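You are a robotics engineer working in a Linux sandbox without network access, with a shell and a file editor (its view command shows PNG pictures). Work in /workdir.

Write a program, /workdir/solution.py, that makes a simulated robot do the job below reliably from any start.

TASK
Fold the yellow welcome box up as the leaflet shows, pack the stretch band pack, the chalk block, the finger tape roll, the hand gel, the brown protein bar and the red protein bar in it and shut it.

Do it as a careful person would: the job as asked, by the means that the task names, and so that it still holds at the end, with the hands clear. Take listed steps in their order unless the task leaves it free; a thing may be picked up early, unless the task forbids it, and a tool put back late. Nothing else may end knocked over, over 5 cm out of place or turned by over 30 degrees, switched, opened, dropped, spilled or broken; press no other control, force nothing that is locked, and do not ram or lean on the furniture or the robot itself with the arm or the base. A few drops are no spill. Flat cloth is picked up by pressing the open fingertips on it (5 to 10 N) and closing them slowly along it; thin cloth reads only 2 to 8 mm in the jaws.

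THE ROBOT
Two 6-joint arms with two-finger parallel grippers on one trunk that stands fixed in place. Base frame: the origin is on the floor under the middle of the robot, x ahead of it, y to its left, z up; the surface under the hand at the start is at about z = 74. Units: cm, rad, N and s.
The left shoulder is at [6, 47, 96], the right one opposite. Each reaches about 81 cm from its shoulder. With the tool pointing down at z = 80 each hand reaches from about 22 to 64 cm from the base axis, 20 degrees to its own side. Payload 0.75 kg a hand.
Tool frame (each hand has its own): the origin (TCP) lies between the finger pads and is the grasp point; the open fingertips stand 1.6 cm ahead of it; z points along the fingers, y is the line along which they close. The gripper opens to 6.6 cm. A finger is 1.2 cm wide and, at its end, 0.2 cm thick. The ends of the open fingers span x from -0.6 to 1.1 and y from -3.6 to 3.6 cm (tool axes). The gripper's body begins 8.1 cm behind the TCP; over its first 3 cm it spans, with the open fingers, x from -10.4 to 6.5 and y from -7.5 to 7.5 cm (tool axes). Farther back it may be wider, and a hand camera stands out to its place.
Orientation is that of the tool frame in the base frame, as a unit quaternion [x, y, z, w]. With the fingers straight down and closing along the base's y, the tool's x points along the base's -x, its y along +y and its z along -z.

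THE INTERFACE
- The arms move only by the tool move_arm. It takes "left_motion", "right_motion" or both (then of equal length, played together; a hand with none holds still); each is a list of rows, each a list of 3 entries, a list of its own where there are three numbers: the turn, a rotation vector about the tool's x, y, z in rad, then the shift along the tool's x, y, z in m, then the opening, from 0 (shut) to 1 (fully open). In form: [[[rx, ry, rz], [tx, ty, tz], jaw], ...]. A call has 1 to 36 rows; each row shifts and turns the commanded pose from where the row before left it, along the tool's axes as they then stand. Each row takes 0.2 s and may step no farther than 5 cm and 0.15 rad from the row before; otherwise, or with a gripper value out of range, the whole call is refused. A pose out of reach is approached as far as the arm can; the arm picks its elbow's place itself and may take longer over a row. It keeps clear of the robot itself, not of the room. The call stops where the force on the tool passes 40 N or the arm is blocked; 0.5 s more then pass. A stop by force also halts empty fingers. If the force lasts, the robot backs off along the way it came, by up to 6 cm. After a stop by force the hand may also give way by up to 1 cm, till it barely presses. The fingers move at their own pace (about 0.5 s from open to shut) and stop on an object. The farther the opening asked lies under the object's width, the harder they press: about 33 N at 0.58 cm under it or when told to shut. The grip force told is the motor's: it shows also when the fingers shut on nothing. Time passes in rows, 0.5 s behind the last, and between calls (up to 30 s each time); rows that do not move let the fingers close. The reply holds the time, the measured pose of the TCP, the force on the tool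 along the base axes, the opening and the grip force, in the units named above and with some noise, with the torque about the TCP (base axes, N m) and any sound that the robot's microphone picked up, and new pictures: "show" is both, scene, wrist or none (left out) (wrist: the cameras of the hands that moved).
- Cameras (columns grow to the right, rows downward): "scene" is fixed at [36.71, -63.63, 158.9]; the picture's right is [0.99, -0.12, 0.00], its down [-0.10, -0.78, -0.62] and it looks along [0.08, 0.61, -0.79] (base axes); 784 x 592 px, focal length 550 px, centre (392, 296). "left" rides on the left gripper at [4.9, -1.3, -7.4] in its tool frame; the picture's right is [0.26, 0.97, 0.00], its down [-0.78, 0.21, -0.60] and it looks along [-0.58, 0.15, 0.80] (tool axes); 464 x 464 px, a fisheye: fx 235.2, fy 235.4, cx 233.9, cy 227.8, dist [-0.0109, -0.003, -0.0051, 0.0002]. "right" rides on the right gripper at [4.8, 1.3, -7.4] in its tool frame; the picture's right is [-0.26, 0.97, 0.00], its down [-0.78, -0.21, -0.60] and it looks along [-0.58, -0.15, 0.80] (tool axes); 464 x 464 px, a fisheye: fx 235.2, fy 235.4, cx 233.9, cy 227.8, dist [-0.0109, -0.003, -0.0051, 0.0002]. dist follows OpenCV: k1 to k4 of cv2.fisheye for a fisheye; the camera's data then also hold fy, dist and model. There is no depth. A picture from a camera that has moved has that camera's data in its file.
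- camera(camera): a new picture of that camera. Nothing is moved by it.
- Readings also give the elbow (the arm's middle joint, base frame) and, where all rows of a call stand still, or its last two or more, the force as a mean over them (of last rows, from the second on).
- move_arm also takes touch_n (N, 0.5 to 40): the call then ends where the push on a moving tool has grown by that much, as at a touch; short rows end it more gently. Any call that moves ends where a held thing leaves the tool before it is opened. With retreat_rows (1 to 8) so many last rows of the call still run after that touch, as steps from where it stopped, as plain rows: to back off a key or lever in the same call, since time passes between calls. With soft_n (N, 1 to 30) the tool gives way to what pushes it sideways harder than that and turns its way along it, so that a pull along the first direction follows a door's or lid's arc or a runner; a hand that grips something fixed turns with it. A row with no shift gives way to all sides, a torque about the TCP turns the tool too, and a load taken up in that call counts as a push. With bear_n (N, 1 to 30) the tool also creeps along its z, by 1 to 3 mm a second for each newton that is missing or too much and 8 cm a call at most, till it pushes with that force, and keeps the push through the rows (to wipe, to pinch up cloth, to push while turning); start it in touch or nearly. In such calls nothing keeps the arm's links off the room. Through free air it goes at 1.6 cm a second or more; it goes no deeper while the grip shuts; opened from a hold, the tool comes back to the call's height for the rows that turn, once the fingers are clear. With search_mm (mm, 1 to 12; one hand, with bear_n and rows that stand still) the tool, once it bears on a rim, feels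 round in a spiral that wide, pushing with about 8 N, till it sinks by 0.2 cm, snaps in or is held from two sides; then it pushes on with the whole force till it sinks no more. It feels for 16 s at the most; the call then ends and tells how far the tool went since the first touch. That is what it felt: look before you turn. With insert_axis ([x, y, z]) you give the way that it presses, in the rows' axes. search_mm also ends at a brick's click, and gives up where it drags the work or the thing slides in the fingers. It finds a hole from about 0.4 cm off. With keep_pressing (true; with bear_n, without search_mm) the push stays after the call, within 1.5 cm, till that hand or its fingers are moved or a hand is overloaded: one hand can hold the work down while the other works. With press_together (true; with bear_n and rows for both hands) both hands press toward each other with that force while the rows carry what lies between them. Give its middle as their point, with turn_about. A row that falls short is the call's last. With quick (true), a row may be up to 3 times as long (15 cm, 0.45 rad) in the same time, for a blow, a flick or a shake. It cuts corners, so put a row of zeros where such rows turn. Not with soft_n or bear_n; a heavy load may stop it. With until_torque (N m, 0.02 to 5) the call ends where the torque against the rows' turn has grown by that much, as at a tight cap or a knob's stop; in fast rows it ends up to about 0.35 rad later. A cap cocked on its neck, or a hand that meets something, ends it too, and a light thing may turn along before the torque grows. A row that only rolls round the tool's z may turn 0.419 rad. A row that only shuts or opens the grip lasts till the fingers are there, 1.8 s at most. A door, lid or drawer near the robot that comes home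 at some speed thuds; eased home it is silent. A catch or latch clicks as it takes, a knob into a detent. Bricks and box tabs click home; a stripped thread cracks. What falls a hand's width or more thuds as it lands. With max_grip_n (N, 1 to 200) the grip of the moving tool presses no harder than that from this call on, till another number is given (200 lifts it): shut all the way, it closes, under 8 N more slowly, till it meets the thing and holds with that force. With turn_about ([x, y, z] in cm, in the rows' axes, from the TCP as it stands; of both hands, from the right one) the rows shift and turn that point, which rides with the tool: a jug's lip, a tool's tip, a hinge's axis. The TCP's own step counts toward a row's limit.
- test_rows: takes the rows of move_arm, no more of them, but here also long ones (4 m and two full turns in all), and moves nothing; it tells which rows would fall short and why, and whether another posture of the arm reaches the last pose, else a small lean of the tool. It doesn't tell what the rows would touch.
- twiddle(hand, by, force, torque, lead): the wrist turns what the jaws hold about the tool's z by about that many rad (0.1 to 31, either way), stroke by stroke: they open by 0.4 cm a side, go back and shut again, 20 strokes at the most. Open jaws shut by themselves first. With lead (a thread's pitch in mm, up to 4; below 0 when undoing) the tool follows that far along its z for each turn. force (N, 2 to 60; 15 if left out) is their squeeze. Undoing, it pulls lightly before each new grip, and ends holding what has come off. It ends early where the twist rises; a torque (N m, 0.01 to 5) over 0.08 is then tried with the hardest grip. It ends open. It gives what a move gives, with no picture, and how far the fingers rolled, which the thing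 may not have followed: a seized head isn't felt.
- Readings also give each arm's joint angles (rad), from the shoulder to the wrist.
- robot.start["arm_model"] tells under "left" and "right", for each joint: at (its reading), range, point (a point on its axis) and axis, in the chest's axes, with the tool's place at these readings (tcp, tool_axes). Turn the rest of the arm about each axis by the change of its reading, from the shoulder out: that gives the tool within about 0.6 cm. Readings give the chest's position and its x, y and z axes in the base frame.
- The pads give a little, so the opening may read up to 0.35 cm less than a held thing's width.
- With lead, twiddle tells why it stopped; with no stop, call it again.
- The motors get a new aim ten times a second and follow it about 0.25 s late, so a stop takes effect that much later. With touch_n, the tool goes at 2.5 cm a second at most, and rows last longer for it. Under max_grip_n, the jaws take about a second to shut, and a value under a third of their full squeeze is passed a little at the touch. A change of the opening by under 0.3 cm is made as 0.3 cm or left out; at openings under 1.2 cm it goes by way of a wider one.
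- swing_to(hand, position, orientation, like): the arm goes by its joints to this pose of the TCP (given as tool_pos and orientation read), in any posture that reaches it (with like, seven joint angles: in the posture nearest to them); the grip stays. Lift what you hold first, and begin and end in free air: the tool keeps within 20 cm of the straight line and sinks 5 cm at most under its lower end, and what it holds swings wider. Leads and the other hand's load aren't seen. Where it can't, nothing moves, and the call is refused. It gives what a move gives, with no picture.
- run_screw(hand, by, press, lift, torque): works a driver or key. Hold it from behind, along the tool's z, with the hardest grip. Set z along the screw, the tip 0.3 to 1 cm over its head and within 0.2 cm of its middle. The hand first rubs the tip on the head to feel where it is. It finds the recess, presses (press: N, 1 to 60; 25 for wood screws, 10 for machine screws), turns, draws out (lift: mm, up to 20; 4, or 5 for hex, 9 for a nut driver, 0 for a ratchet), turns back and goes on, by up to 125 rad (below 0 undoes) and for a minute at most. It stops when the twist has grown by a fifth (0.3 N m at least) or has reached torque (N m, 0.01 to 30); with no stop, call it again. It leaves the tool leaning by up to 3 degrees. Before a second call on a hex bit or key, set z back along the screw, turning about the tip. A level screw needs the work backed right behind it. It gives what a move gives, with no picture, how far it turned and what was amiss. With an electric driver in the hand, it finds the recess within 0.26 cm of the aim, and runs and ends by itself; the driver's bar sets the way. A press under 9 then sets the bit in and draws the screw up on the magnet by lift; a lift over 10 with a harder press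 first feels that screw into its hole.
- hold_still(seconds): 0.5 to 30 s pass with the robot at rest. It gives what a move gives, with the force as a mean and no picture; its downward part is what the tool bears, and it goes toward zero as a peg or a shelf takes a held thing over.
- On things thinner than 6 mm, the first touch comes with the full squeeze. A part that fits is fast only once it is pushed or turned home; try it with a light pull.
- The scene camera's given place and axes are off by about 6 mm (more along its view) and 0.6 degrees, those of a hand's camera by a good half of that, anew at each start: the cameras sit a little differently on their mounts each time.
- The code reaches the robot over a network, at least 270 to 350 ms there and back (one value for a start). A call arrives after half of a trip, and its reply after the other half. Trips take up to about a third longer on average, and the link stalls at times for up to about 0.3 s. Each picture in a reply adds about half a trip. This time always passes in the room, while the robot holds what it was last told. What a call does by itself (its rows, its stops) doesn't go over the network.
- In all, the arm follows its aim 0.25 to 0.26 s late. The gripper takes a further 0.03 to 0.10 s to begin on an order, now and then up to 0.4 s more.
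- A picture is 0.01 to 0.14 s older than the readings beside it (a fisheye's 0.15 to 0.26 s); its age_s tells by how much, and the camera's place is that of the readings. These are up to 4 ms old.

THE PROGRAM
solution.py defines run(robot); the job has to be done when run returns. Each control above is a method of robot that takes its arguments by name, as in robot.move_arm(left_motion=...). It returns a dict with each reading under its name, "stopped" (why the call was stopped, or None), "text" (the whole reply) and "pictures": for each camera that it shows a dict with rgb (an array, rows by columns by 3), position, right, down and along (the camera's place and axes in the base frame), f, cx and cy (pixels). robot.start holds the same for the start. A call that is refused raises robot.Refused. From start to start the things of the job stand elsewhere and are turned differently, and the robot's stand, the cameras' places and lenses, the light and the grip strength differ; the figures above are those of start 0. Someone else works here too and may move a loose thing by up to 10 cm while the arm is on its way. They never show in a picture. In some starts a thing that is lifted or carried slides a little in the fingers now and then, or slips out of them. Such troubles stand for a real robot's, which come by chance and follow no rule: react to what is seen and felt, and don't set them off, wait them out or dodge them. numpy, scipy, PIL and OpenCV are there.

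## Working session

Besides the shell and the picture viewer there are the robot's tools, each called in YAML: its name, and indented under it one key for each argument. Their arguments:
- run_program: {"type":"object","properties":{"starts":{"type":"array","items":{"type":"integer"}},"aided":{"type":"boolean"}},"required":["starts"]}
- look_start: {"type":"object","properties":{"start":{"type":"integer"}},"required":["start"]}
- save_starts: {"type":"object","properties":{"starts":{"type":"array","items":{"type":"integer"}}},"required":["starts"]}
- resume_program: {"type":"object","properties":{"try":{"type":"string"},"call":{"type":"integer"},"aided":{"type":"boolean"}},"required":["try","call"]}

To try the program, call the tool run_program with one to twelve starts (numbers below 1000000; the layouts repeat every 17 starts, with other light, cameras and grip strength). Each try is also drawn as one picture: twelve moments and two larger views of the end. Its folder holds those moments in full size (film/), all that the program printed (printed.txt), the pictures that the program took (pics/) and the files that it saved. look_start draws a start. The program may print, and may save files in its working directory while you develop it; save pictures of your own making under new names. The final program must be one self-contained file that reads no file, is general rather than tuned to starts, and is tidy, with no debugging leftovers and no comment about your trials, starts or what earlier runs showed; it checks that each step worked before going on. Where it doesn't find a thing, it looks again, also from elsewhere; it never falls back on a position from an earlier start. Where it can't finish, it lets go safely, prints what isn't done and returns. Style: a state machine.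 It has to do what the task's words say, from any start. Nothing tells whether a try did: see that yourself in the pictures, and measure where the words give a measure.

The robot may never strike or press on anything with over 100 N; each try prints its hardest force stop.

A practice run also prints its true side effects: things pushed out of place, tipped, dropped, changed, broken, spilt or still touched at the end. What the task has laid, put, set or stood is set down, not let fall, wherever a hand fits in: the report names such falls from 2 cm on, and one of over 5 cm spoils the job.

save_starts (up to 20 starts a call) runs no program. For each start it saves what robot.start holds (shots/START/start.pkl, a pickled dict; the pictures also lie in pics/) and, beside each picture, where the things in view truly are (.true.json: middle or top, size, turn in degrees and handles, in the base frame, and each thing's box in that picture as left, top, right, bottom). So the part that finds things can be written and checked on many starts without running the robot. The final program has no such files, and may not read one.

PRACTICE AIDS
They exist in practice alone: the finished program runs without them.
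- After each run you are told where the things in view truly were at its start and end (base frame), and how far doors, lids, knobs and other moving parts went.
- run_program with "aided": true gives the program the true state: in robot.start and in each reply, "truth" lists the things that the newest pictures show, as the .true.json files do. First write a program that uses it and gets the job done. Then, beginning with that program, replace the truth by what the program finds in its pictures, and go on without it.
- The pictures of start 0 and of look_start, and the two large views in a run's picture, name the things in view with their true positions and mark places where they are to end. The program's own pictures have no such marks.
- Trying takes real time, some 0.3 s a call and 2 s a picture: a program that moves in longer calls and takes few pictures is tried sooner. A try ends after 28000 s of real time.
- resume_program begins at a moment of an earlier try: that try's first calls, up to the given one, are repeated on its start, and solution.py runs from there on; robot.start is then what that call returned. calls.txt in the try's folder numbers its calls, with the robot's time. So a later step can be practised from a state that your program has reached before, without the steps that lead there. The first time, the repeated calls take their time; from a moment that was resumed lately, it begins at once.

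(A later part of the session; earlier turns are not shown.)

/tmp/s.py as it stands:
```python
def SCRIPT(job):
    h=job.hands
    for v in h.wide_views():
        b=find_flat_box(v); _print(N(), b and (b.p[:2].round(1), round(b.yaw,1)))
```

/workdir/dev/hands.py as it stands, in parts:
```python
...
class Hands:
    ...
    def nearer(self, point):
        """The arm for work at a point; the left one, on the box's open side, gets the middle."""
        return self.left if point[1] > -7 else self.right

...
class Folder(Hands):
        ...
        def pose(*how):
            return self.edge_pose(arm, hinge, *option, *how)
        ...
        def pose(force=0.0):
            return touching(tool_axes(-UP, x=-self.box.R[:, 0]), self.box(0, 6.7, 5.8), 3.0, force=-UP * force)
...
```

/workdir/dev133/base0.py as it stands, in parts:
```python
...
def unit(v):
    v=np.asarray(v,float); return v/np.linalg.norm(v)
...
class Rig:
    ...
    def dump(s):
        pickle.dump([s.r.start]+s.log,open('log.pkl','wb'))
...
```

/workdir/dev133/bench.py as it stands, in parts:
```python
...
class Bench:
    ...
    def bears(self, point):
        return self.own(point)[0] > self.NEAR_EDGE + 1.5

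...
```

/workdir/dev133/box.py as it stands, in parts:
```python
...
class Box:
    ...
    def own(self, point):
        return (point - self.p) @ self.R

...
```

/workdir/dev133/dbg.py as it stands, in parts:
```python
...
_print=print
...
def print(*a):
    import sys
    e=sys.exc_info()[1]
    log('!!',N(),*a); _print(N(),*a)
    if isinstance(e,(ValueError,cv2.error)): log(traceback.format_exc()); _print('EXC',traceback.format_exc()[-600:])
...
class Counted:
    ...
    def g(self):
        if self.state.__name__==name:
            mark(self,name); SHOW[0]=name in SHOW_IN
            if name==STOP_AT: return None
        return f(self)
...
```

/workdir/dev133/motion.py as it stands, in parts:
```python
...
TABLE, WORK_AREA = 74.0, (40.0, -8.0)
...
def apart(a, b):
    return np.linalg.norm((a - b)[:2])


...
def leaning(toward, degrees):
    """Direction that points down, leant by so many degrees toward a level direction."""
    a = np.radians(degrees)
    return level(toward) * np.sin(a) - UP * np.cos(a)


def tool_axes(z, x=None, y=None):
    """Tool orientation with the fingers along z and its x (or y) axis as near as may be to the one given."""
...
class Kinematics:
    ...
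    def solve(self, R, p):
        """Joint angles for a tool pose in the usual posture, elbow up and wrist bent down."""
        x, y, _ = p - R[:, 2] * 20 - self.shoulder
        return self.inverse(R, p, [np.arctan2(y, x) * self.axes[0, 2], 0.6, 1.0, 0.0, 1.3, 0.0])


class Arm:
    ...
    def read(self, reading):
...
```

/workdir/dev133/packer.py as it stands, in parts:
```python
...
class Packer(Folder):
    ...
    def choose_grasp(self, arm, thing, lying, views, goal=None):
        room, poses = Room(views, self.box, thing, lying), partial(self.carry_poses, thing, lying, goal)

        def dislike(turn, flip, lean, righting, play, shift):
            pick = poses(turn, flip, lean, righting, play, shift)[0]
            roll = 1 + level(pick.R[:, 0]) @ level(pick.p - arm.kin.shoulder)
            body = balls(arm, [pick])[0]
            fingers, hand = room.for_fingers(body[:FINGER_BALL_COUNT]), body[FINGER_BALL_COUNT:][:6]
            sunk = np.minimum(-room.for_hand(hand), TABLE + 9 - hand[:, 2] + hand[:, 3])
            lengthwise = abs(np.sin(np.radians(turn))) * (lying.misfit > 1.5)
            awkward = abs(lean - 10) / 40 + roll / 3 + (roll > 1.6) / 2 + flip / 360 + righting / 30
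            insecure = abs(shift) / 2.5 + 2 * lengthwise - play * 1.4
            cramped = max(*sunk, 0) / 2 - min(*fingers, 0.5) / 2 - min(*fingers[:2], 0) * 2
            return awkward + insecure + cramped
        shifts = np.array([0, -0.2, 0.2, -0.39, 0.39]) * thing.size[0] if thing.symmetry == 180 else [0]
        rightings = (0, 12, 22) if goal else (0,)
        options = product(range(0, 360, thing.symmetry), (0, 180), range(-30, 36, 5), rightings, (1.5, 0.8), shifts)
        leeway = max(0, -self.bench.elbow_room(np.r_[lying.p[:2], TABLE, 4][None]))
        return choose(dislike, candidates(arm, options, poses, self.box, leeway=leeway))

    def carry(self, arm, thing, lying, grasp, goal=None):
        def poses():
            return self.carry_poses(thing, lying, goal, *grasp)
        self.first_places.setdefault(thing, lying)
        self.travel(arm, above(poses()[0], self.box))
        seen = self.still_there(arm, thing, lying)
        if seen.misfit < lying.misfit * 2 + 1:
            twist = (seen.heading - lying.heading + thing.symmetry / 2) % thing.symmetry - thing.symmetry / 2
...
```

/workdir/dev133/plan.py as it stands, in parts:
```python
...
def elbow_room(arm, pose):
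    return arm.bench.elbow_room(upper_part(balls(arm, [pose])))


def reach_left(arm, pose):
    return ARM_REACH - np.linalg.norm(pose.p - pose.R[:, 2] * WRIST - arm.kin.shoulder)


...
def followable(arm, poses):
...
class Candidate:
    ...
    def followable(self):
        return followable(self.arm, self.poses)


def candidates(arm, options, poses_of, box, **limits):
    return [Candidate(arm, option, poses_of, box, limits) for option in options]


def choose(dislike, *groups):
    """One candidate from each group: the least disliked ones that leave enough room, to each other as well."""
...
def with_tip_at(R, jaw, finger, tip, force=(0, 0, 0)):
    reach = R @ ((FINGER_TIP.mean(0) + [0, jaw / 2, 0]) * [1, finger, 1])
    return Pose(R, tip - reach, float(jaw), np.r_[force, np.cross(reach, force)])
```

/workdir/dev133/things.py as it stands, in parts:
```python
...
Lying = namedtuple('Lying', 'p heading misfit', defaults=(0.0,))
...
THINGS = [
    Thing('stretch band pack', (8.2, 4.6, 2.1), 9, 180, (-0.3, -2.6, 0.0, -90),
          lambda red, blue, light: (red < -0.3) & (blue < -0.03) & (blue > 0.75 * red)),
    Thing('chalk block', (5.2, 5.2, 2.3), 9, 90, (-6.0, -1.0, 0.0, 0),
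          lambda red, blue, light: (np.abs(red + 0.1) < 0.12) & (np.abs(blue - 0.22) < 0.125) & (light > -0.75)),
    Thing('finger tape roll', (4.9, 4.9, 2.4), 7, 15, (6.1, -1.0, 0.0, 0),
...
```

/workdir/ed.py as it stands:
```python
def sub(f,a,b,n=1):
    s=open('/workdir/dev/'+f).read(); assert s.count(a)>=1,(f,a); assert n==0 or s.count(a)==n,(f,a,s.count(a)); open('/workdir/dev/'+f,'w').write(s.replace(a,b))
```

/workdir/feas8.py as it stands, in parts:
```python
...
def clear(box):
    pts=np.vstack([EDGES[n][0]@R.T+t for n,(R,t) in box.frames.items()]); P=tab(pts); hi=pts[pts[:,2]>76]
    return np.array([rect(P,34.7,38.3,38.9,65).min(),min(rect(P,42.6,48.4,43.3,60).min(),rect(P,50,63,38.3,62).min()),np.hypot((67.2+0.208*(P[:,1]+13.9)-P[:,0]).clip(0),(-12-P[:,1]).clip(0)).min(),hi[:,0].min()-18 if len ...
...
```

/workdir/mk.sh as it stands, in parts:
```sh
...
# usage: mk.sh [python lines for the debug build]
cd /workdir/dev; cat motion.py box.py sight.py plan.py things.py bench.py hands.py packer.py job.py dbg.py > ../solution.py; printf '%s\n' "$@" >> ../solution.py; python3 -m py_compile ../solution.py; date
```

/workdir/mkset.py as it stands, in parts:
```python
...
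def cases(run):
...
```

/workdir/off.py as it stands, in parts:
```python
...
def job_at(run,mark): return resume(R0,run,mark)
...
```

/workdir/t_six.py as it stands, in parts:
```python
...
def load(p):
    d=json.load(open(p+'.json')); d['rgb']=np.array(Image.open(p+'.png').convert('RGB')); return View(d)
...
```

```bash
cd /workdir && ls shots | tr '\n' ' '; cat > t4.py <<'EOF'
exec(open('off.py').read())
import os
from multiprocessing import Pool
lay={}
for s in range(17):
    d={}
    for f in glob.glob('shots/%d/**/*.true.json'%s,recursive=True):
        j=json.load(open(f)); j=j if isinstance(j,list) else j.get('things',j.get('truth',j))
        for t in j:
            if 'centre' in t: d[t['name']]=t
    lay[s]=d
for s,d in lay.items():
    _print(s,' '.join('%s(%.0f,%.0f,%.0f|%.0f)'%(t.name[:3],*d[t.name]['centre'][:2],d[t.name]['yaw'],min(np.hypot(d[t.name]['centre'][0]-6,d[t.name]['centre'][1]-y) for y in (47,-47))) for t in THINGS if t.name in d))
pickle.dump(lay,open('lay.pkl','wb'))
EOF
python3 t4.py; python3 - <<'EOF'
import glob,re
for f in sorted(glob.glob('/workdir/runs/*/dbg.txt')):
    L=open(f).read().split('\n')
    last={}
    for i,l in enumerate(L):
        m=re.search(r'  I (\w+) .*T \(\[(.*?)\]',l)
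        if m:
            p=[float(x) for x in m[2].split(',')]
            if ' None T' in l and m[1] in last and abs(p[0]-last[m[1]][0])+abs(p[1]-last[m[1]][1])>2 and 'has moved' in L[i+1]: print(f.split('/')[3],m[1],last[m[1]][:2],p[:2],'d %.1f %.1f'%(p[0]-last[m[1]][0],p[1]-last[m[1]][1]))
            last[m[1]]=p
EOF
```

```text
0 1 10 11 12 13 14 15 16 2 3 4 5 6 7 8 9 0 str(50,33,0|46) cha(46,24,-64|47) fin(64,34,-74|59) han(57,26,-20|55) bro(33,23,-3|36) red(37,33,-24|34)
1 str(46,38,-4|41) cha(46,26,-115|45) fin(58,29,-113|55) han(54,21,3|55) bro(34,22,14|37) red(34,32,-16|32)
2 str(48,34,-21|44) cha(46,24,-89|46) fin(62,32,-65|58) han(55,23,-15|55) bro(34,22,15|38) red(35,31,14|33)
3 str(48,34,-4|44) cha(46,26,-90|46) fin(58,33,-111|54) han(55,25,11|53) bro(36,27,11|36) red(36,34,-3|33)
4 str(46,34,7|42) cha(45,27,-86|44) fin(56,34,-110|52) han(55,25,-5|54) bro(33,25,7|34) red(34,33,-22|31)
5 str(46,35,10|42) cha(46,27,-87|45) fin(61,32,-87|57) han(58,22,-4|58) bro(35,24,15|37) red(35,33,27|32)
6 str(58,0,-52|70) cha(54,-8,-145|62) fin(64,-10,-128|69) han(52,-18,-43|54) bro(39,-1,-34|56) red(46,2,-38|60)
7 str(46,35,-3|41) cha(46,27,-69|45) fin(57,34,-85|53) han(56,24,-15|55) bro(32,24,-3|35) red(33,32,8|31)
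8 str(49,32,-4|45) cha(46,26,-91|45) fin(64,31,-91|60) han(55,25,-8|54) bro(33,25,7|35) red(36,32,-12|33)
9 str(49,33,0|45) cha(48,26,-93|47) fin(62,34,-74|57) han(62,25,-11|60) bro(36,24,6|38) red(37,34,6|33)
10 str(48,33,3|45) cha(46,26,-97|45) fin(60,32,-92|56) han(55,24,7|54) bro(33,26,-17|34) red(35,34,-5|32)
11 str(49,33,14|45) cha(48,22,-65|48) fin(60,35,-83|55) han(58,26,10|56) bro(34,23,10|37) red(35,33,13|32)
12 str(46,35,7|42) cha(47,24,-88|47) fin(59,34,-88|54) han(56,26,-17|54) bro(35,28,4|35) red(34,34,2|30)
13 str(48,33,-12|44) cha(47,25,-93|47) fin(57,33,-96|53) han(60,21,-12|60) bro(33,25,11|35) red(34,35,9|30)
14 str(46,33,-11|42) cha(45,23,-72|46) fin(58,30,-73|55) han(61,21,-16|61) bro(33,25,20|35) red(33,34,11|30)
15 str(49,32,-7|46) cha(48,24,-77|48) fin(59,34,-85|54) han(60,24,19|58) bro(33,22,8|37) red(33,32,13|31)
16 str(50,34,4|46) cha(46,26,-96|45) fin(60,29,-82|57) han(54,22,5|54) bro(34,23,20|37) red(35,32,-14|33)
080_start128 finger [61.7, 34.5] [66.6, 31.7] d 4.9 -2.8
084_start121 chalk [51.3, 27.0] [50.3, 13.4] d -1.0 -13.6
086_start134 stretc [47.9, 32.1] [43.8, 36.7] d -4.1 4.6
086_start139 finger [58.4, 33.1] [53.1, 35.4] d -5.3 2.3
096_start145 chalk [47.9, 25.7] [49.0, 16.4] d 1.1 -9.3
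096_start149 brown [33.4, 25.0] [32.6, 20.0] d -0.8 -5.0
096_start152 finger [59.8, 29.1] [56.7, 24.8] d -3.1 -4.3
110_start160 chalk [46.3, 26.9] [45.7, 18.9] d -0.6 -8.0
110_start162 chalk [47.9, 25.7] [48.5, 19.5] d 0.6 -6.2
123_start74 brown [38.8, -1.3] [45.4, 0.6] d 6.6 1.9
125_start184 finger [58.2, 30.2] [63.7, 31.3] d 5.5 1.1
125_start186 stretc [49.7, 33.5] [42.7, 36.7] d -7.0 3.2
125_start23 stretc [58.0, 0.4] [51.5, -4.5] d -6.5 -4.9
125_start74 red [45.5, 1.5] [48.9, 7.5] d 3.4 6.0
125_start91 finger [34.4, -69.3] [38.9, -73.1] d 4.5 -3.8
127_start190 chalk [46.3, 25.7] [47.7, 33.7] d 1.4 8.0
127_start194 chalk [46.3, 26.9] [46.2, 35.2] d -0.1 8.3
127_start57 hand [52.1, -18.4] [48.8, -10.5] d -3.3 7.9
134_start244 finger [64.0, -9.6] [69.5, -12.2] d 5.5 -2.6
```

```bash
cd /workdir && python3 - <<'EOF'
exec(open('ed.py').read())
sub('packer.py','''        rightings = (0, 12, 22) if goal else (0,)
        options = product(range(0, 360, thing.symmetry), (0, 180), range(-30, 36, 5), rightings, (1.5, 0.8), shifts)
        leeway = max(0, -self.bench.elbow_room(np.r_[lying.p[:2], TABLE, 4][None]))
        return choose(dislike, candidates(arm, options, poses, self.box, leeway=leeway))
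''','''        leeway = max(0, -self.bench.elbow_room(np.r_[lying.p[:2], TABLE, 4][None]))

        def best(leans, rightings):
            options = product(range(0, 360, thing.symmetry), (0, 180), leans, rightings, (1.5, 0.8), shifts)
            return choose(dislike, candidates(arm, options, poses, self.box, leeway=leeway))
        try:
            return best(range(-30, 36, 5), (0, 12, 22) if goal else (0,))
        except OutOfReach:
            return best(range(25, 56, 5), (0, 12, 22))
''')
EOF
cat > t5.py <<'EOF'
exec(open('off.py').read())
from multiprocessing import Pool
lay=pickle.load(open('lay.pkl','rb'))
class Room:
    def __init__(s,*a): pass
    def for_fingers(s,b): return np.ones(len(b))
    def for_hand(s,b): return np.ones(len(b))
sq=job_at('127_start194','pack').hands; co=job_at('134_start244','clear_bench').hands
rng=np.random.default_rng(1); cases=[]
for s,n in ((6,14),(14,8),(8,8),(9,8)):
    for k,t in enumerate(THINGS):
        if s!=6 and k not in(2,3) and s!=14: continue
        for a in np.arange(n)*2*np.pi/n:
            cases.append((s,k,np.array(lay[s][t.name]['centre'][:2])+rng.uniform(6,10)*np.array([np.cos(a),np.sin(a)]),lay[s][t.name]['yaw']+rng.uniform(-10,10)))
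def one(c):
    s,k,p,yaw=c; t=THINGS[k]; ly=Lying(np.r_[p,TABLE],yaw,0.5); h=co if s==6 else sq; res=[]
    if not h.bench.bears(ly.p): return None
    tries=[(getattr(h,st.arm),Lying(st.first+unit(st.last-st.first)*8,st.heading)) for st in sorted(h.bench.strips,key=lambda st:st.arm!=h.nearer(ly.p).name)] or [(h.nearer(ly.p),None)]
    for arm,goal in tries:
        OUT.clear()
        try: g=h.choose_grasp(arm,t,ly,[],goal); res.append((arm.name,g[2],g[3])); break
        except OutOfReach: res.append(None)
    return s,t.name[:5],np.round(p).tolist(),np.round(h.bench.own(ly.p)[:2]).tolist(),res
with Pool(2) as P: R=[r for r in P.map(one,cases,1) if r]
_print(len(R))
for r in R:
    if r[-1][-1] is None or r[-1][-1][1]>35 or len(r[-1])>1 or (r[0]!=6 and r[-1][-1][2]): _print(r)
EOF
time python3 t5.py
```

```text
158
(6, 'stret', [66.0, 0.0], [51.0, 43.0], [None, None])
(6, 'stret', [56.0, -8.0], [51.0, 30.0], [None, ('left', 45, 0)])
(6, 'stret', [60.0, -7.0], [52.0, 33.0], [None, None])
(6, 'stret', [64.0, -7.0], [56.0, 36.0], [None, None])
(6, 'stret', [65.0, -3.0], [53.0, 40.0], [None, None])
(6, 'chalk', [61.0, -4.0], [51.0, 36.0], [None, None])
(6, 'chalk', [59.0, -1.0], [47.0, 37.0], [('left', 45, 0)])
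(6, 'finge', [73.0, -10.0], [64.0, 41.0], [None, None])
(6, 'finge', [73.0, -5.0], [60.0, 43.0], [None, None])
(6, 'finge', [68.0, -4.0], [56.0, 41.0], [None, None])
(6, 'finge', [66.0, -1.0], [52.0, 42.0], [None, None])
(6, 'finge', [62.0, -0.0], [49.0, 39.0], [None, None])
(6, 'finge', [60.0, -4.0], [50.0, 35.0], [None, ('right', 35, 22)])
(6, 'finge', [56.0, -6.0], [48.0, 31.0], [None, ('right', 25, 12)])
(6, 'finge', [69.0, -16.0], [66.0, 33.0], [None, None])
(6, 'finge', [72.0, -14.0], [66.0, 37.0], [None, None])
(6, 'hand ', [61.0, -18.0], [61.0, 26.0], [None, None])
(6, 'hand ', [60.0, -14.0], [58.0, 29.0], [None, None])
(6, 'hand ', [57.0, -13.0], [54.0, 27.0], [None, None])
(6, 'hand ', [54.0, -10.0], [50.0, 27.0], [None, None])
real	1m12.945s
user	2m24.291s
sys	0m0.148s
```

```bash
cd /workdir && cat > t6.py <<'EOF'
exec(open('off.py').read())
h=job_at('134_start244','clear_bench5').hands; arm=h.right
_print(arm.kin.limits, arm.kin.shoulder, arm.offset)
d=unit(np.array([63.6,34.4,0]))
for z in (0.65,1.3,2.3):
  for lean in (25,30,33,36,39,42,46,50):
    best=None
    for r in np.arange(64,78,0.25):
        R=tool_axes(leaning(d,lean),x=-d); p=np.r_[(arm.kin.shoulder+d*r)[:2],TABLE+z]; pose=with_tip_at(R,0.0,0,p)
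        if followable(arm,[pose]) and reach_left(arm,pose)>0.15: best=(r,round(reach_left(arm,pose),1),np.round(arm.kin.solve(pose.R,pose.p)[0],2))
    _print(z,lean,best)
tape=THINGS[2]; ly=Lying(np.array([69.6,-12.6,74.0]),0,0.5); _print(apart(ly.p,arm.kin.shoulder))
EOF
python3 t6.py
```

```text
[[-3.05  3.05]
 [-1.82  1.22]
 [ 0.2   3.11]
 [-3.05  3.05]
 [-1.83  2.2 ]
 [-3.05  3.05]] [  6.   -47.01  96.03] [-0.01 -0.   -0.   -0.    0.01  0.04]
0.65 25 (np.float64(67.0), np.float64(1.9), array([ 0.5 ,  1.13,  0.75, -0.  ,  0.83, -0.  ]))
0.65 30 (np.float64(68.5), np.float64(2.1), array([ 0.5 ,  1.14,  0.77, -0.  ,  0.72, -0.  ]))
0.65 33 (np.float64(69.25), np.float64(2.3), array([ 0.5 ,  1.13,  0.79, -0.  ,  0.64, -0.  ]))
0.65 36 (np.float64(70.0), np.float64(2.4), array([ 0.5 ,  1.14,  0.81, -0.  ,  0.57, -0.  ]))
0.65 39 (np.float64(70.5), np.float64(2.8), array([ 0.5 ,  1.13,  0.84, -0.  ,  0.49, -0.  ]))
0.65 42 (np.float64(71.25), np.float64(2.9), array([ 0.5 ,  1.14,  0.85, -0.  ,  0.42, -0.  ]))
0.65 46 (np.float64(71.75), np.float64(3.4), array([ 0.5 ,  1.13,  0.9 , -0.  ,  0.31, -0.  ]))
0.65 50 None
1.3 25 (np.float64(67.25), np.float64(1.7), array([ 0.5 ,  1.13,  0.72, -0.  ,  0.85, -0.  ]))
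1.3 30 (np.float64(68.75), np.float64(1.9), array([ 0.5 ,  1.14,  0.74, -0.  ,  0.74, -0.  ]))
1.3 33 (np.float64(69.5), np.float64(2.1), array([ 0.5 ,  1.14,  0.76, -0.  ,  0.67, -0.  ]))
1.3 36 (np.float64(70.25), np.float64(2.2), array([ 0.5 ,  1.14,  0.78, -0.  ,  0.6 , -0.  ]))
1.3 39 (np.float64(70.75), np.float64(2.6), array([ 0.5 ,  1.13,  0.82, -0.  ,  0.51, -0.  ]))
1.3 42 (np.float64(71.5), np.float64(2.7), array([ 0.5 ,  1.14,  0.83, -0.  ,  0.44, -0.  ]))
1.3 46 (np.float64(72.0), np.float64(3.2), array([ 0.5 ,  1.13,  0.88, -0.  ,  0.33, -0.  ]))
1.3 50 None
2.3 25 (np.float64(67.5), np.float64(1.4), array([ 0.5 ,  1.13,  0.69, -0.  ,  0.89, -0.  ]))
2.3 30 (np.float64(69.0), np.float64(1.6), array([ 0.5 ,  1.13,  0.71, -0.  ,  0.77, -0.  ]))
2.3 33 (np.float64(69.75), np.float64(1.8), array([ 0.5 ,  1.13,  0.74, -0.  ,  0.7 , -0.  ]))
2.3 36 (np.float64(70.5), np.float64(2.0), array([ 0.5 ,  1.13,  0.76, -0.  ,  0.62, -0.  ]))
2.3 39 (np.float64(71.25), np.float64(2.2), array([ 0.5 ,  1.14,  0.77, -0.  ,  0.55, -0.  ]))
2.3 42 (np.float64(71.75), np.float64(2.5), array([ 0.5 ,  1.13,  0.81, -0.  ,  0.47, -0.  ]))
2.3 46 (np.float64(72.5), np.float64(2.8), array([ 0.5 ,  1.13,  0.84, -0.  ,  0.37, -0.  ]))
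2.3 50 (np.float64(73.0), np.float64(3.2), array([ 0.5 ,  1.13,  0.89, -0.  ,  0.25, -0.  ]))
72.31188076657942
```

```bash
cd /workdir && ls && diff -r dev dev133 | head -150
```

```text
__pycache__
an1.py
an10.py
an11.py
an2.py
an3.py
an4.py
an5.py
an6.py
an7.py
an8.py
an9.py
crop.py
dev
dev111
dev122
dev127
dev133
dry.py
ed.py
ev.pkl
ev.py
evvar.py
f.txt
feas6.py
feas7.py
feas8.py
feas9.py
fin.sh
fmap.py
it0.py
lay.pkl
lg.py
lib.py
lp.py
m3.py
mk.sh
mkset.py
mont.py
mont2.py
n.txt
o0.txt
o1.txt
off.py
ov.py
pics
pk.sh
pn.py
rect.py
rim.py
rl.sh
runs
s390.py
s390b.py
sets
sh.sh
shots
sol_dbg.py
solution.py
solution_111.py
solution_127.py
solution_131.py
solution_133.py
st.sh
start0
t1.py
t10.py
t11.py
t12.py
t2.py
t3.py
t4.py
t5.py
t6.py
t7.py
t8.py
t9.py
t_aside.py
t_cal.py
t_cal2.py
t_drag.py
t_drag2.py
t_fp.py
t_m.py
t_path.py
t_pick.py
t_see.py
t_six.py
t_way.py
tl.py
top2.py
topmap.py
unused.py
v
vl.py
diff -r dev/hands.py dev133/hands.py
446,450d445
<     def rim_bend(self):
<         """The angle between the front wall and the inner wall, if a roll was broken off half way."""
<         folds = self.box.folds
<         return folds['rim'] + folds['inner'] if folds['rim'] > 25 and folds['inner'] < 45 else 0.0
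< 
454,457c449,451
<         It pushes close to the rim, so that the first of the rim's two creases takes its share of the bend.
<         On a half-rolled wall it keeps farther off, lest it catch on the top of the front wall."""
<         front, rest, bend = Hinge(self.box, 'front'), self.box.folds['front'], self.rim_bend()
<         wall = min(total - bend, 90)
---
>         It pushes close to the rim, so that the first of the rim's two creases takes its share of the bend."""
>         front, rest = Hinge(self.box, 'front'), self.box.folds['front']
>         wall = min(total, 90)
461c455
<         radius = max(np.interp(total, (50, 85, 130, 205, 243), (3.7, 0.3, 0.9, 0.9, 3.7)), 2.2 * (bend > 0))
---
>         radius = np.interp(total, (50, 85, 130, 205, 243), (3.7, 0.3, 0.9, 0.9, 3.7))
485,488c479
<             totals = np.linspace(self.box.folds['front'] + self.rim_bend() - 8, 180, count)
<             if self.rim_bend():
<                 return [self.roll_pose(arm, along, lean, total, 1.5) for total in totals]
<             firm = [(total, 5) for total in totals]
---
>             firm = [(total, 5) for total in np.linspace(self.box.folds['front'] - 8, 180, count)]
499c490
<         if arm.held_up > 0.6:
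---
>         if arm.held_up > 1.3:
507a499
>         self.note_folds(ROLLED_UP)
518,520d509
<         if arm.opening < 0.45:
<             raise Setback('the jaws miss the front wall')
<         self.note_folds(ROLLED_UP)
diff -r dev/job.py dev133/job.py
134,135c134
<             shapes = [dict(self.folds), HALF_ROLLED]
<             self.unsure = (self.left, 0, 6, ['front'], shapes)
---
>             self.unsure = (self.left, 0, 6, ['front'], [dict(self.folds), ROLLED_UP, SPRUNG_OPEN, HALF_ROLLED])
139d137
<             shapes += [ROLLED_UP, SPRUNG_OPEN]
diff -r dev/packer.py dev133/packer.py
150a151,152
>         rightings = (0, 12, 22) if goal else (0,)
>         options = product(range(0, 360, thing.symmetry), (0, 180), range(-30, 36, 5), rightings, (1.5, 0.8), shifts)
152,159c154
< 
<         def best(leans, rightings):
<             options = product(range(0, 360, thing.symmetry), (0, 180), leans, rightings, (1.5, 0.8), shifts)
<             return choose(dislike, candidates(arm, options, poses, self.box, leeway=leeway))
<         try:
<             return best(range(-30, 36, 5), (0, 12, 22) if goal else (0,))
<         except OutOfReach:
<             return best(range(25, 56, 5), (0, 12, 22))
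---
>         return choose(dislike, candidates(arm, options, poses, self.box, leeway=leeway))
```

```bash
cd /workdir && cat fin.sh && wc -l dev/*.py && cat dev/packer.py
```

```text
#!/bin/bash
cd /workdir/dev; cat motion.py box.py sight.py plan.py things.py bench.py hands.py packer.py job.py > ../solution.py; python3 -m py_compile ../solution.py; wc ../solution.py; date
    73 dev/base0.py
    54 dev/bench.py
   130 dev/box.py
   147 dev/dbg.py
    27 dev/e1.py
    35 dev/e10.py
    29 dev/e11.py
    20 dev/e12.py
    11 dev/e2.py
    24 dev/e3.py
     7 dev/e4.py
    11 dev/e5.py
    17 dev/e6.py
    12 dev/e7.py
    13 dev/e8.py
    20 dev/e9.py
   647 dev/hands.py
   207 dev/hands_old1.py
   580 dev/hands_old10.py
   273 dev/hands_old2.py
   321 dev/hands_old3.py
   390 dev/hands_old4.py
   490 dev/hands_old5.py
   524 dev/hands_old6.py
   556 dev/hands_old7.py
   562 dev/hands_old8.py
   580 dev/hands_old9.py
   224 dev/job.py
    24 dev/kin0.py
   301 dev/motion.py
    72 dev/p1.py
   254 dev/packer.py
   129 dev/packer_old1.py
   186 dev/packer_old2.py
   189 dev/packer_old3.py
   200 dev/packer_old4.py
   210 dev/plan.py
    70 dev/prim0.py
   252 dev/sight.py
   233 dev/sight_old1.py
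   102 dev/things.py
    71 dev/things_old1.py
    72 dev/things_old2.py
    96 dev/things_old3.py
    26 dev/x1.py
    19 dev/x2.py
    20 dev/x3.py
     3 dev/x4.py
    19 dev/x5.py
     2 dev/x6.py
     6 dev/x7.py
    11 dev/y1.py
    16 dev/y2.py
  8567 total


LOOKOUTS = ((-6, 25), (9, 25), (0, 2), (-10, 12), (15, 12), (0, 33), (19, 24), (16, 0), (-14, 0))


class Packer(Folder):
    """Finding the things, and carrying them into the box."""

    def __init__(self, robot):
        super().__init__(robot)
        self.overviews, self.first_places, self.last_held, self.waiting = {}, {}, {}, {}
        self.packed = []
        self.set_down = None

    def seen_again(self, view, thing, lying, misfit):
        return next((seen for seen in patches(view, thing, lying.p[2], misfit) if apart(seen.p, lying.p) < 2.0), None)

    def supports(self, point):
        """The heights at which a thing may lie flat at this place, the lowest first."""
        u, v, _ = self.box.own(point)
        return [TABLE] if abs(u) > 10.6 or abs(v) > 8.6 else [TABLE + CARD, TABLE + CARD + LAYER]

    def lookouts(self):
        """Where to look for a thing, in the box's axes: before the box, around and in it, and on the way to the strips."""
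        yield from LOOKOUTS
        for strip, part in product(self.bench.strips, (0.6, 1.1)):
            yield tuple(self.box.own(strip.first)[:2] * part)

    def overview(self, spot):
        if spot not in self.overviews:
            self.overviews[spot] = self.view_down(self.nearer(self.box(*spot)), self.box(*spot), 17)
        return self.overviews[spot]

    def seek(self, thing):
        """Look for a thing, first where it was left; closer pictures must agree.

        One that has been handled may have fallen askew, and then looks less like itself."""
        handled = thing in self.last_held
        left_at = self.last_held[thing] if handled else self.waiting.get(thing)
        spots = [] if left_at is None else [tuple(self.box.own(left_at)[:2])]
        for spot in (*spots, *self.lookouts()):
            close = handled and spot in spots
            with suppress(OutOfReach):
                for rough in patches(self.overview(spot), thing, TABLE + handled, 4.5 if close else 2.0 + handled)[:2]:
                    if close and apart(rough.p, left_at) > 14:
                        continue
                    lying, views = (self.range_on if handled else self.look_closer)(self.nearer(rough.p), thing, rough)
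                    if lying:
                        return lying, [*views, *self.overviews.values()]
        raise Setback(f'the {thing.name} is not to be seen')

    def view_over(self, arm, point):
        return self.view_down(arm, point * [1, 1, 0] + UP * TABLE - level(point - arm.kin.shoulder) * 4, 15)

    def look_closer(self, arm, thing, rough):
        for aside in (0, 4, -4):
            view = self.view_over(arm, rough.p + self.box.R[:, 1] * aside)
            lying = self.seen_again(view, thing, rough, 1.2)
            if lying:
                return lying, [view]
        return None, []

    def range_on(self, arm, thing, rough):
        """Where a thing lies and how high, from two pictures."""
        middle = rough.p - self.box.R[:, 1] * 4 * (len(self.supports(rough.p)) > 1)
        views = [self.view_over(arm, middle + self.box.R[:, 0] * aside) for aside in (5, -5)]
        pairs = [pair for floor in TABLE + np.arange(-0.4, 5, 0.2)
                 for pair in product(*[patches(view, thing, floor, 5.0) for view in views])
                 if max(apart(seen.p, rough.p) for seen in pair) < 3.5]
        pair = min(pairs, key=lambda two: apart(two[0].p, two[1].p) + (two[0].misfit + two[1].misfit) / 10, default=None)
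        if pair is None or apart(pair[0].p, pair[1].p) > 1.0:
            return None, views
        lying = min(pair, key=lambda seen: seen.misfit)._replace(p=(pair[0].p + pair[1].p) / 2)
        for floor in self.supports(lying.p):
            if abs(lying.p[2] - floor) < 0.7 or lying.p[2] < floor < TABLE + 1:
                return lying._replace(p=np.r_[lying.p[:2], floor]), views
        return lying, views

    def room_beside(self, box, lying, thing):
        """How wide the gap is between a box and a thing outside it, and the way from the thing to the box."""
        middle = box.own(lying.p)
        way = box.R @ np.r_[middle[:2].clip([-10.8, -8.8], [10.8, 8.8]) - middle[:2], 0]
        half = np.abs(unit(way) @ spin(UP, lying.heading))[:2] @ thing.size[:2] / 2
        return np.linalg.norm(way) - half, unit(way)

    def make_room(self, thing, lying):
        """Slide the box away from a thing that lies too close to it, or back if it is far from its place."""
        home = flat_box(*self.bench.packing_place, self.box.folds)
        goal = self.box if self.lies_near(self.bench.packing_place, 6.5) else home
        gap, way = self.room_beside(goal, lying, thing)
        if self.supports(lying.p) == [TABLE] and gap < 3.2:
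            aside = goal.p + way * (4.5 - gap) - home.p
            goal = flat_box(*(home.p + unit(aside) * min(np.linalg.norm(aside), 5.5))[:2], goal.yaw, goal.folds)
        if apart(goal.p, self.box.p) < 1.2:
            return False
        self.haul(goal)
        self.overviews.clear()
        return True

    def free_spot(self, thing, lying, strip):
        """The first place on a strip where the table is bare and no other thing waits."""
        _, first, last, heading = strip
        R, size = spin(UP, heading), np.array(thing.size)
        outline = (size * list(product((-0.5, 0, 0.5), (-0.6, 0.6), [0]))) @ R.T
        room = Room([self.overview(tuple(self.box.own(first + (last - first) / 5)[:2].round()))], self.box, thing, lying)
        for way in np.arange(size[0] / 2, apart(first, last) - size[0] / 2, 0.25):
            spot = first + unit(last - first) * way
            taken = any((np.abs((p - spot) @ R) < (size + other.size) / 2 + 2.1).all() for other, p in self.waiting.items())
            if not taken and room.clearance(room.low, np.array(list(filter(self.bench.bears, spot + outline)))).min() > 0:
                return Lying(spot, heading)
        raise OutOfReach('a strip is full')

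    def put_aside(self, thing, lying, views):
        """Take a thing to the nearer arm's strip, or to the other if that one has no room or its arm no grasp."""
        for strip in sorted(self.bench.strips, key=lambda strip: strip.arm != self.nearer(lying.p).name):
            arm = getattr(self, strip.arm)
            try:
                goal = self.free_spot(thing, lying, strip)
                grasp = self.choose_grasp(arm, thing, lying, views, goal)
            except OutOfReach:
                continue
            self.carry(arm, thing, lying, grasp, goal)
            seen, _ = self.look_closer(arm, thing, goal)
            if seen is None:
                raise Setback(f'the {thing.name} does not lie where it was put')
            self.first_places[thing], self.waiting[thing] = seen, seen.p
            del self.last_held[thing]
            return
        raise Setback(f'there is no place for the {thing.name} to wait')

    def carry_poses(self, thing, lying, goal, turn, flip, lean, righting, play, shift):
        """The poses at which a thing is taken and let go: at a goal on the table, or else at its place in the box."""
        return [grasp_pose(lying, turn, lean, min(thing.size[1] + play, FULL_OPENING), shift),
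                grasp_pose(goal or slot_in(self.box, thing), flip, lean - righting, thing.size[1] + 0.6, shift)]

    def choose_grasp(self, arm, thing, lying, views, goal=None):
        room, poses = Room(views, self.box, thing, lying), partial(self.carry_poses, thing, lying, goal)

        def dislike(turn, flip, lean, righting, play, shift):
            pick = poses(turn, flip, lean, righting, play, shift)[0]
            roll = 1 + level(pick.R[:, 0]) @ level(pick.p - arm.kin.shoulder)
            body = balls(arm, [pick])[0]
            fingers, hand = room.for_fingers(body[:FINGER_BALL_COUNT]), body[FINGER_BALL_COUNT:][:6]
            sunk = np.minimum(-room.for_hand(hand), TABLE + 9 - hand[:, 2] + hand[:, 3])
            lengthwise = abs(np.sin(np.radians(turn))) * (lying.misfit > 1.5)
            awkward = abs(lean - 10) / 40 + roll / 3 + (roll > 1.6) / 2 + flip / 360 + righting / 30
            insecure = abs(shift) / 2.5 + 2 * lengthwise - play * 1.4
            cramped = max(*sunk, 0) / 2 - min(*fingers, 0.5) / 2 - min(*fingers[:2], 0) * 2
            return awkward + insecure + cramped
        shifts = np.array([0, -0.2, 0.2, -0.39, 0.39]) * thing.size[0] if thing.symmetry == 180 else [0]
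        leeway = max(0, -self.bench.elbow_room(np.r_[lying.p[:2], TABLE, 4][None]))

        def best(leans, rightings):
            options = product(range(0, 360, thing.symmetry), (0, 180), leans, rightings, (1.5, 0.8), shifts)
            return choose(dislike, candidates(arm, options, poses, self.box, leeway=leeway))
        try:
            return best(range(-30, 36, 5), (0, 12, 22) if goal else (0,))
        except OutOfReach:
            return best(range(25, 56, 5), (0, 12, 22))

    def carry(self, arm, thing, lying, grasp, goal=None):
        def poses():
            return self.carry_poses(thing, lying, goal, *grasp)
        self.first_places.setdefault(thing, lying)
        self.travel(arm, above(poses()[0], self.box))
        seen = self.still_there(arm, thing, lying)
        if seen.misfit < lying.misfit * 2 + 1:
            twist = (seen.heading - lying.heading + thing.symmetry / 2) % thing.symmetry - thing.symmetry / 2
            lying = Lying(seen.p, lying.heading + twist * (thing.symmetry >= 90), lying.misfit)
        pick, put = poses()
        self.pick_up(arm, thing, lying, pick)
        if abs(arm.opening - thing.size[1]) > 0.6 or lying.p[2] not in self.supports(lying.p):
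            self.lay_flat(arm, thing, min(lying.p[2] - self.supports(lying.p)[0], 2.5))
            raise Setback(f'the {thing.name} lay askew')
        self.travel(arm, above(put, self.box)._replace(jaw=0.0))
        view = self.view(arm)
        if abs(arm.opening - thing.size[1]) > 0.8:
            raise Setback(f'the {thing.name} has slipped out of the jaws')
        if goal is None:
            self.locate(view)
        put = poses()[1]
        self.set_down = (arm, thing, put._replace(p=put.p - self.slide(arm, view, thing, pick, lying)))
        self.put_down()

    def still_there(self, arm, thing, lying):
        seen = self.seen_again(self.view(arm), thing, lying, max(lying.misfit * 2 + 3, 5.0 * (thing in self.last_held)))
        if seen is None:
            raise Setback(f'the {thing.name} has moved')
        return seen

    def pick_up(self, arm, thing, lying, pose):
        self.hover(arm, pose)
        self.still_there(arm, thing, lying)
        self.last_held.setdefault(thing, pose.p)
        for stage in (raised(pose, 0.7), pose):
            self.go(arm, stage, step=0.9)
            if arm.held_up > 0.65:
                raise Setback(f'a finger does not get down beside the {thing.name}')
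        self.go(arm, Pose(jaw=0.0), rest=3, max_grip_n=thing.squeeze)
        self.set_down = (arm, thing, pose)
        if not thing.size[2] - 0.6 < arm.opening < thing.size[1] + 1.0:
            raise Setback(f'the jaws miss the {thing.name}')

    def lay_flat(self, arm, thing, hang):
        """Put a thing that hangs askew in the jaws back where it first lay; one that is held on edge is tipped over."""
        on_edge = arm.opening < thing.size[1] - 0.6

        def poses(turn, bank):
            R, p, jaw, _ = grasp_pose(self.first_places[thing], turn, 0, FULL_OPENING)
            R = spin(R[:, 0], bank) @ R
            return [Pose(R, p + UP * (1.5 * on_edge + hang / 2) + level(R[:, 2]) * thing.size[1] / 2 * on_edge, jaw)]
        option = choose(lambda *option: (poses(*option)[0].R[:, 0] - poses(*option)[0].R[:, 2]) @ (U + V) / 2,
                        candidates(arm, product((0, 180), (-42, 42) if on_edge else (0,)), poses, self.box))
        pose = poses(*option)[0]._replace(jaw=0.0)
        self.go(arm, raised(above(Pose(*arm.aim, 0.0), self.box), hang))
        self.travel(arm, raised(above(pose, self.box), hang))
        self.set_down = (arm, thing, pose)
        self.put_down(FULL_OPENING)

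    def slide(self, arm, view, thing, pick, lying):
        """How far a held thing has slid along the jaws."""
        held = arm.p + arm.R @ ((lying.p - pick.p) @ pick.R)
        along = level(arm.R[:, 0])
        for seen in patches(view, thing, held[2], 0.8)[:1]:
            if 0.8 < np.linalg.norm(seen.p - held) < 3:
                return along * ((seen.p - held) @ along)
        return np.zeros(3)

    def hover(self, arm, pose):
        self.go(arm, above(pose, self.box), above(pose, self.box, 0.4))
        self.rig.settle(arm)

    def put_down(self, play=0.7):
        """Set what the jaws hold down at the place meant for it, and let go."""
        arm, thing, pose = self.set_down
        pose = pose._replace(jaw=0.0)
        if arm.opening > 1 and np.linalg.norm(arm.p - pose.p) > 1:
            if apart(arm.p, pose.p) > 4 or arm.lost:
                self.travel(arm, above(pose, self.box))
            self.hover(arm, pose)
            self.go(arm, pose, step=0.9)
        self.set_down, self.last_held[thing] = None, arm.p
        self.rig.go(arm, Pose(jaw=min(arm.opening + play, FULL_OPENING)), rest=1)
        self.rig.go(arm, above(Pose(*arm.aim), self.box), Pose(jaw=FULL_OPENING), step=2, max_grip_n=200)

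    def is_packed(self, arm, thing):
        """Whether a thing lies at its place, and clear of where the lid's wings come down."""
        slot = slot_in(self.box, thing)
        for look in (partial(self.view, arm), partial(self.view_over, self.left, slot.p - self.box.R[:, 1] * 4)):
            for seen in patches(look(), thing, slot.p[2], 1.5):
                u, v, _ = (seen.p - slot.p) @ self.box.R
                if abs(u) < 1.3 and abs(v) < 1.8 and abs(thing.slot[0] + u) + thing.size[1] / 2 < 9.5:
                    return True
        return False
```

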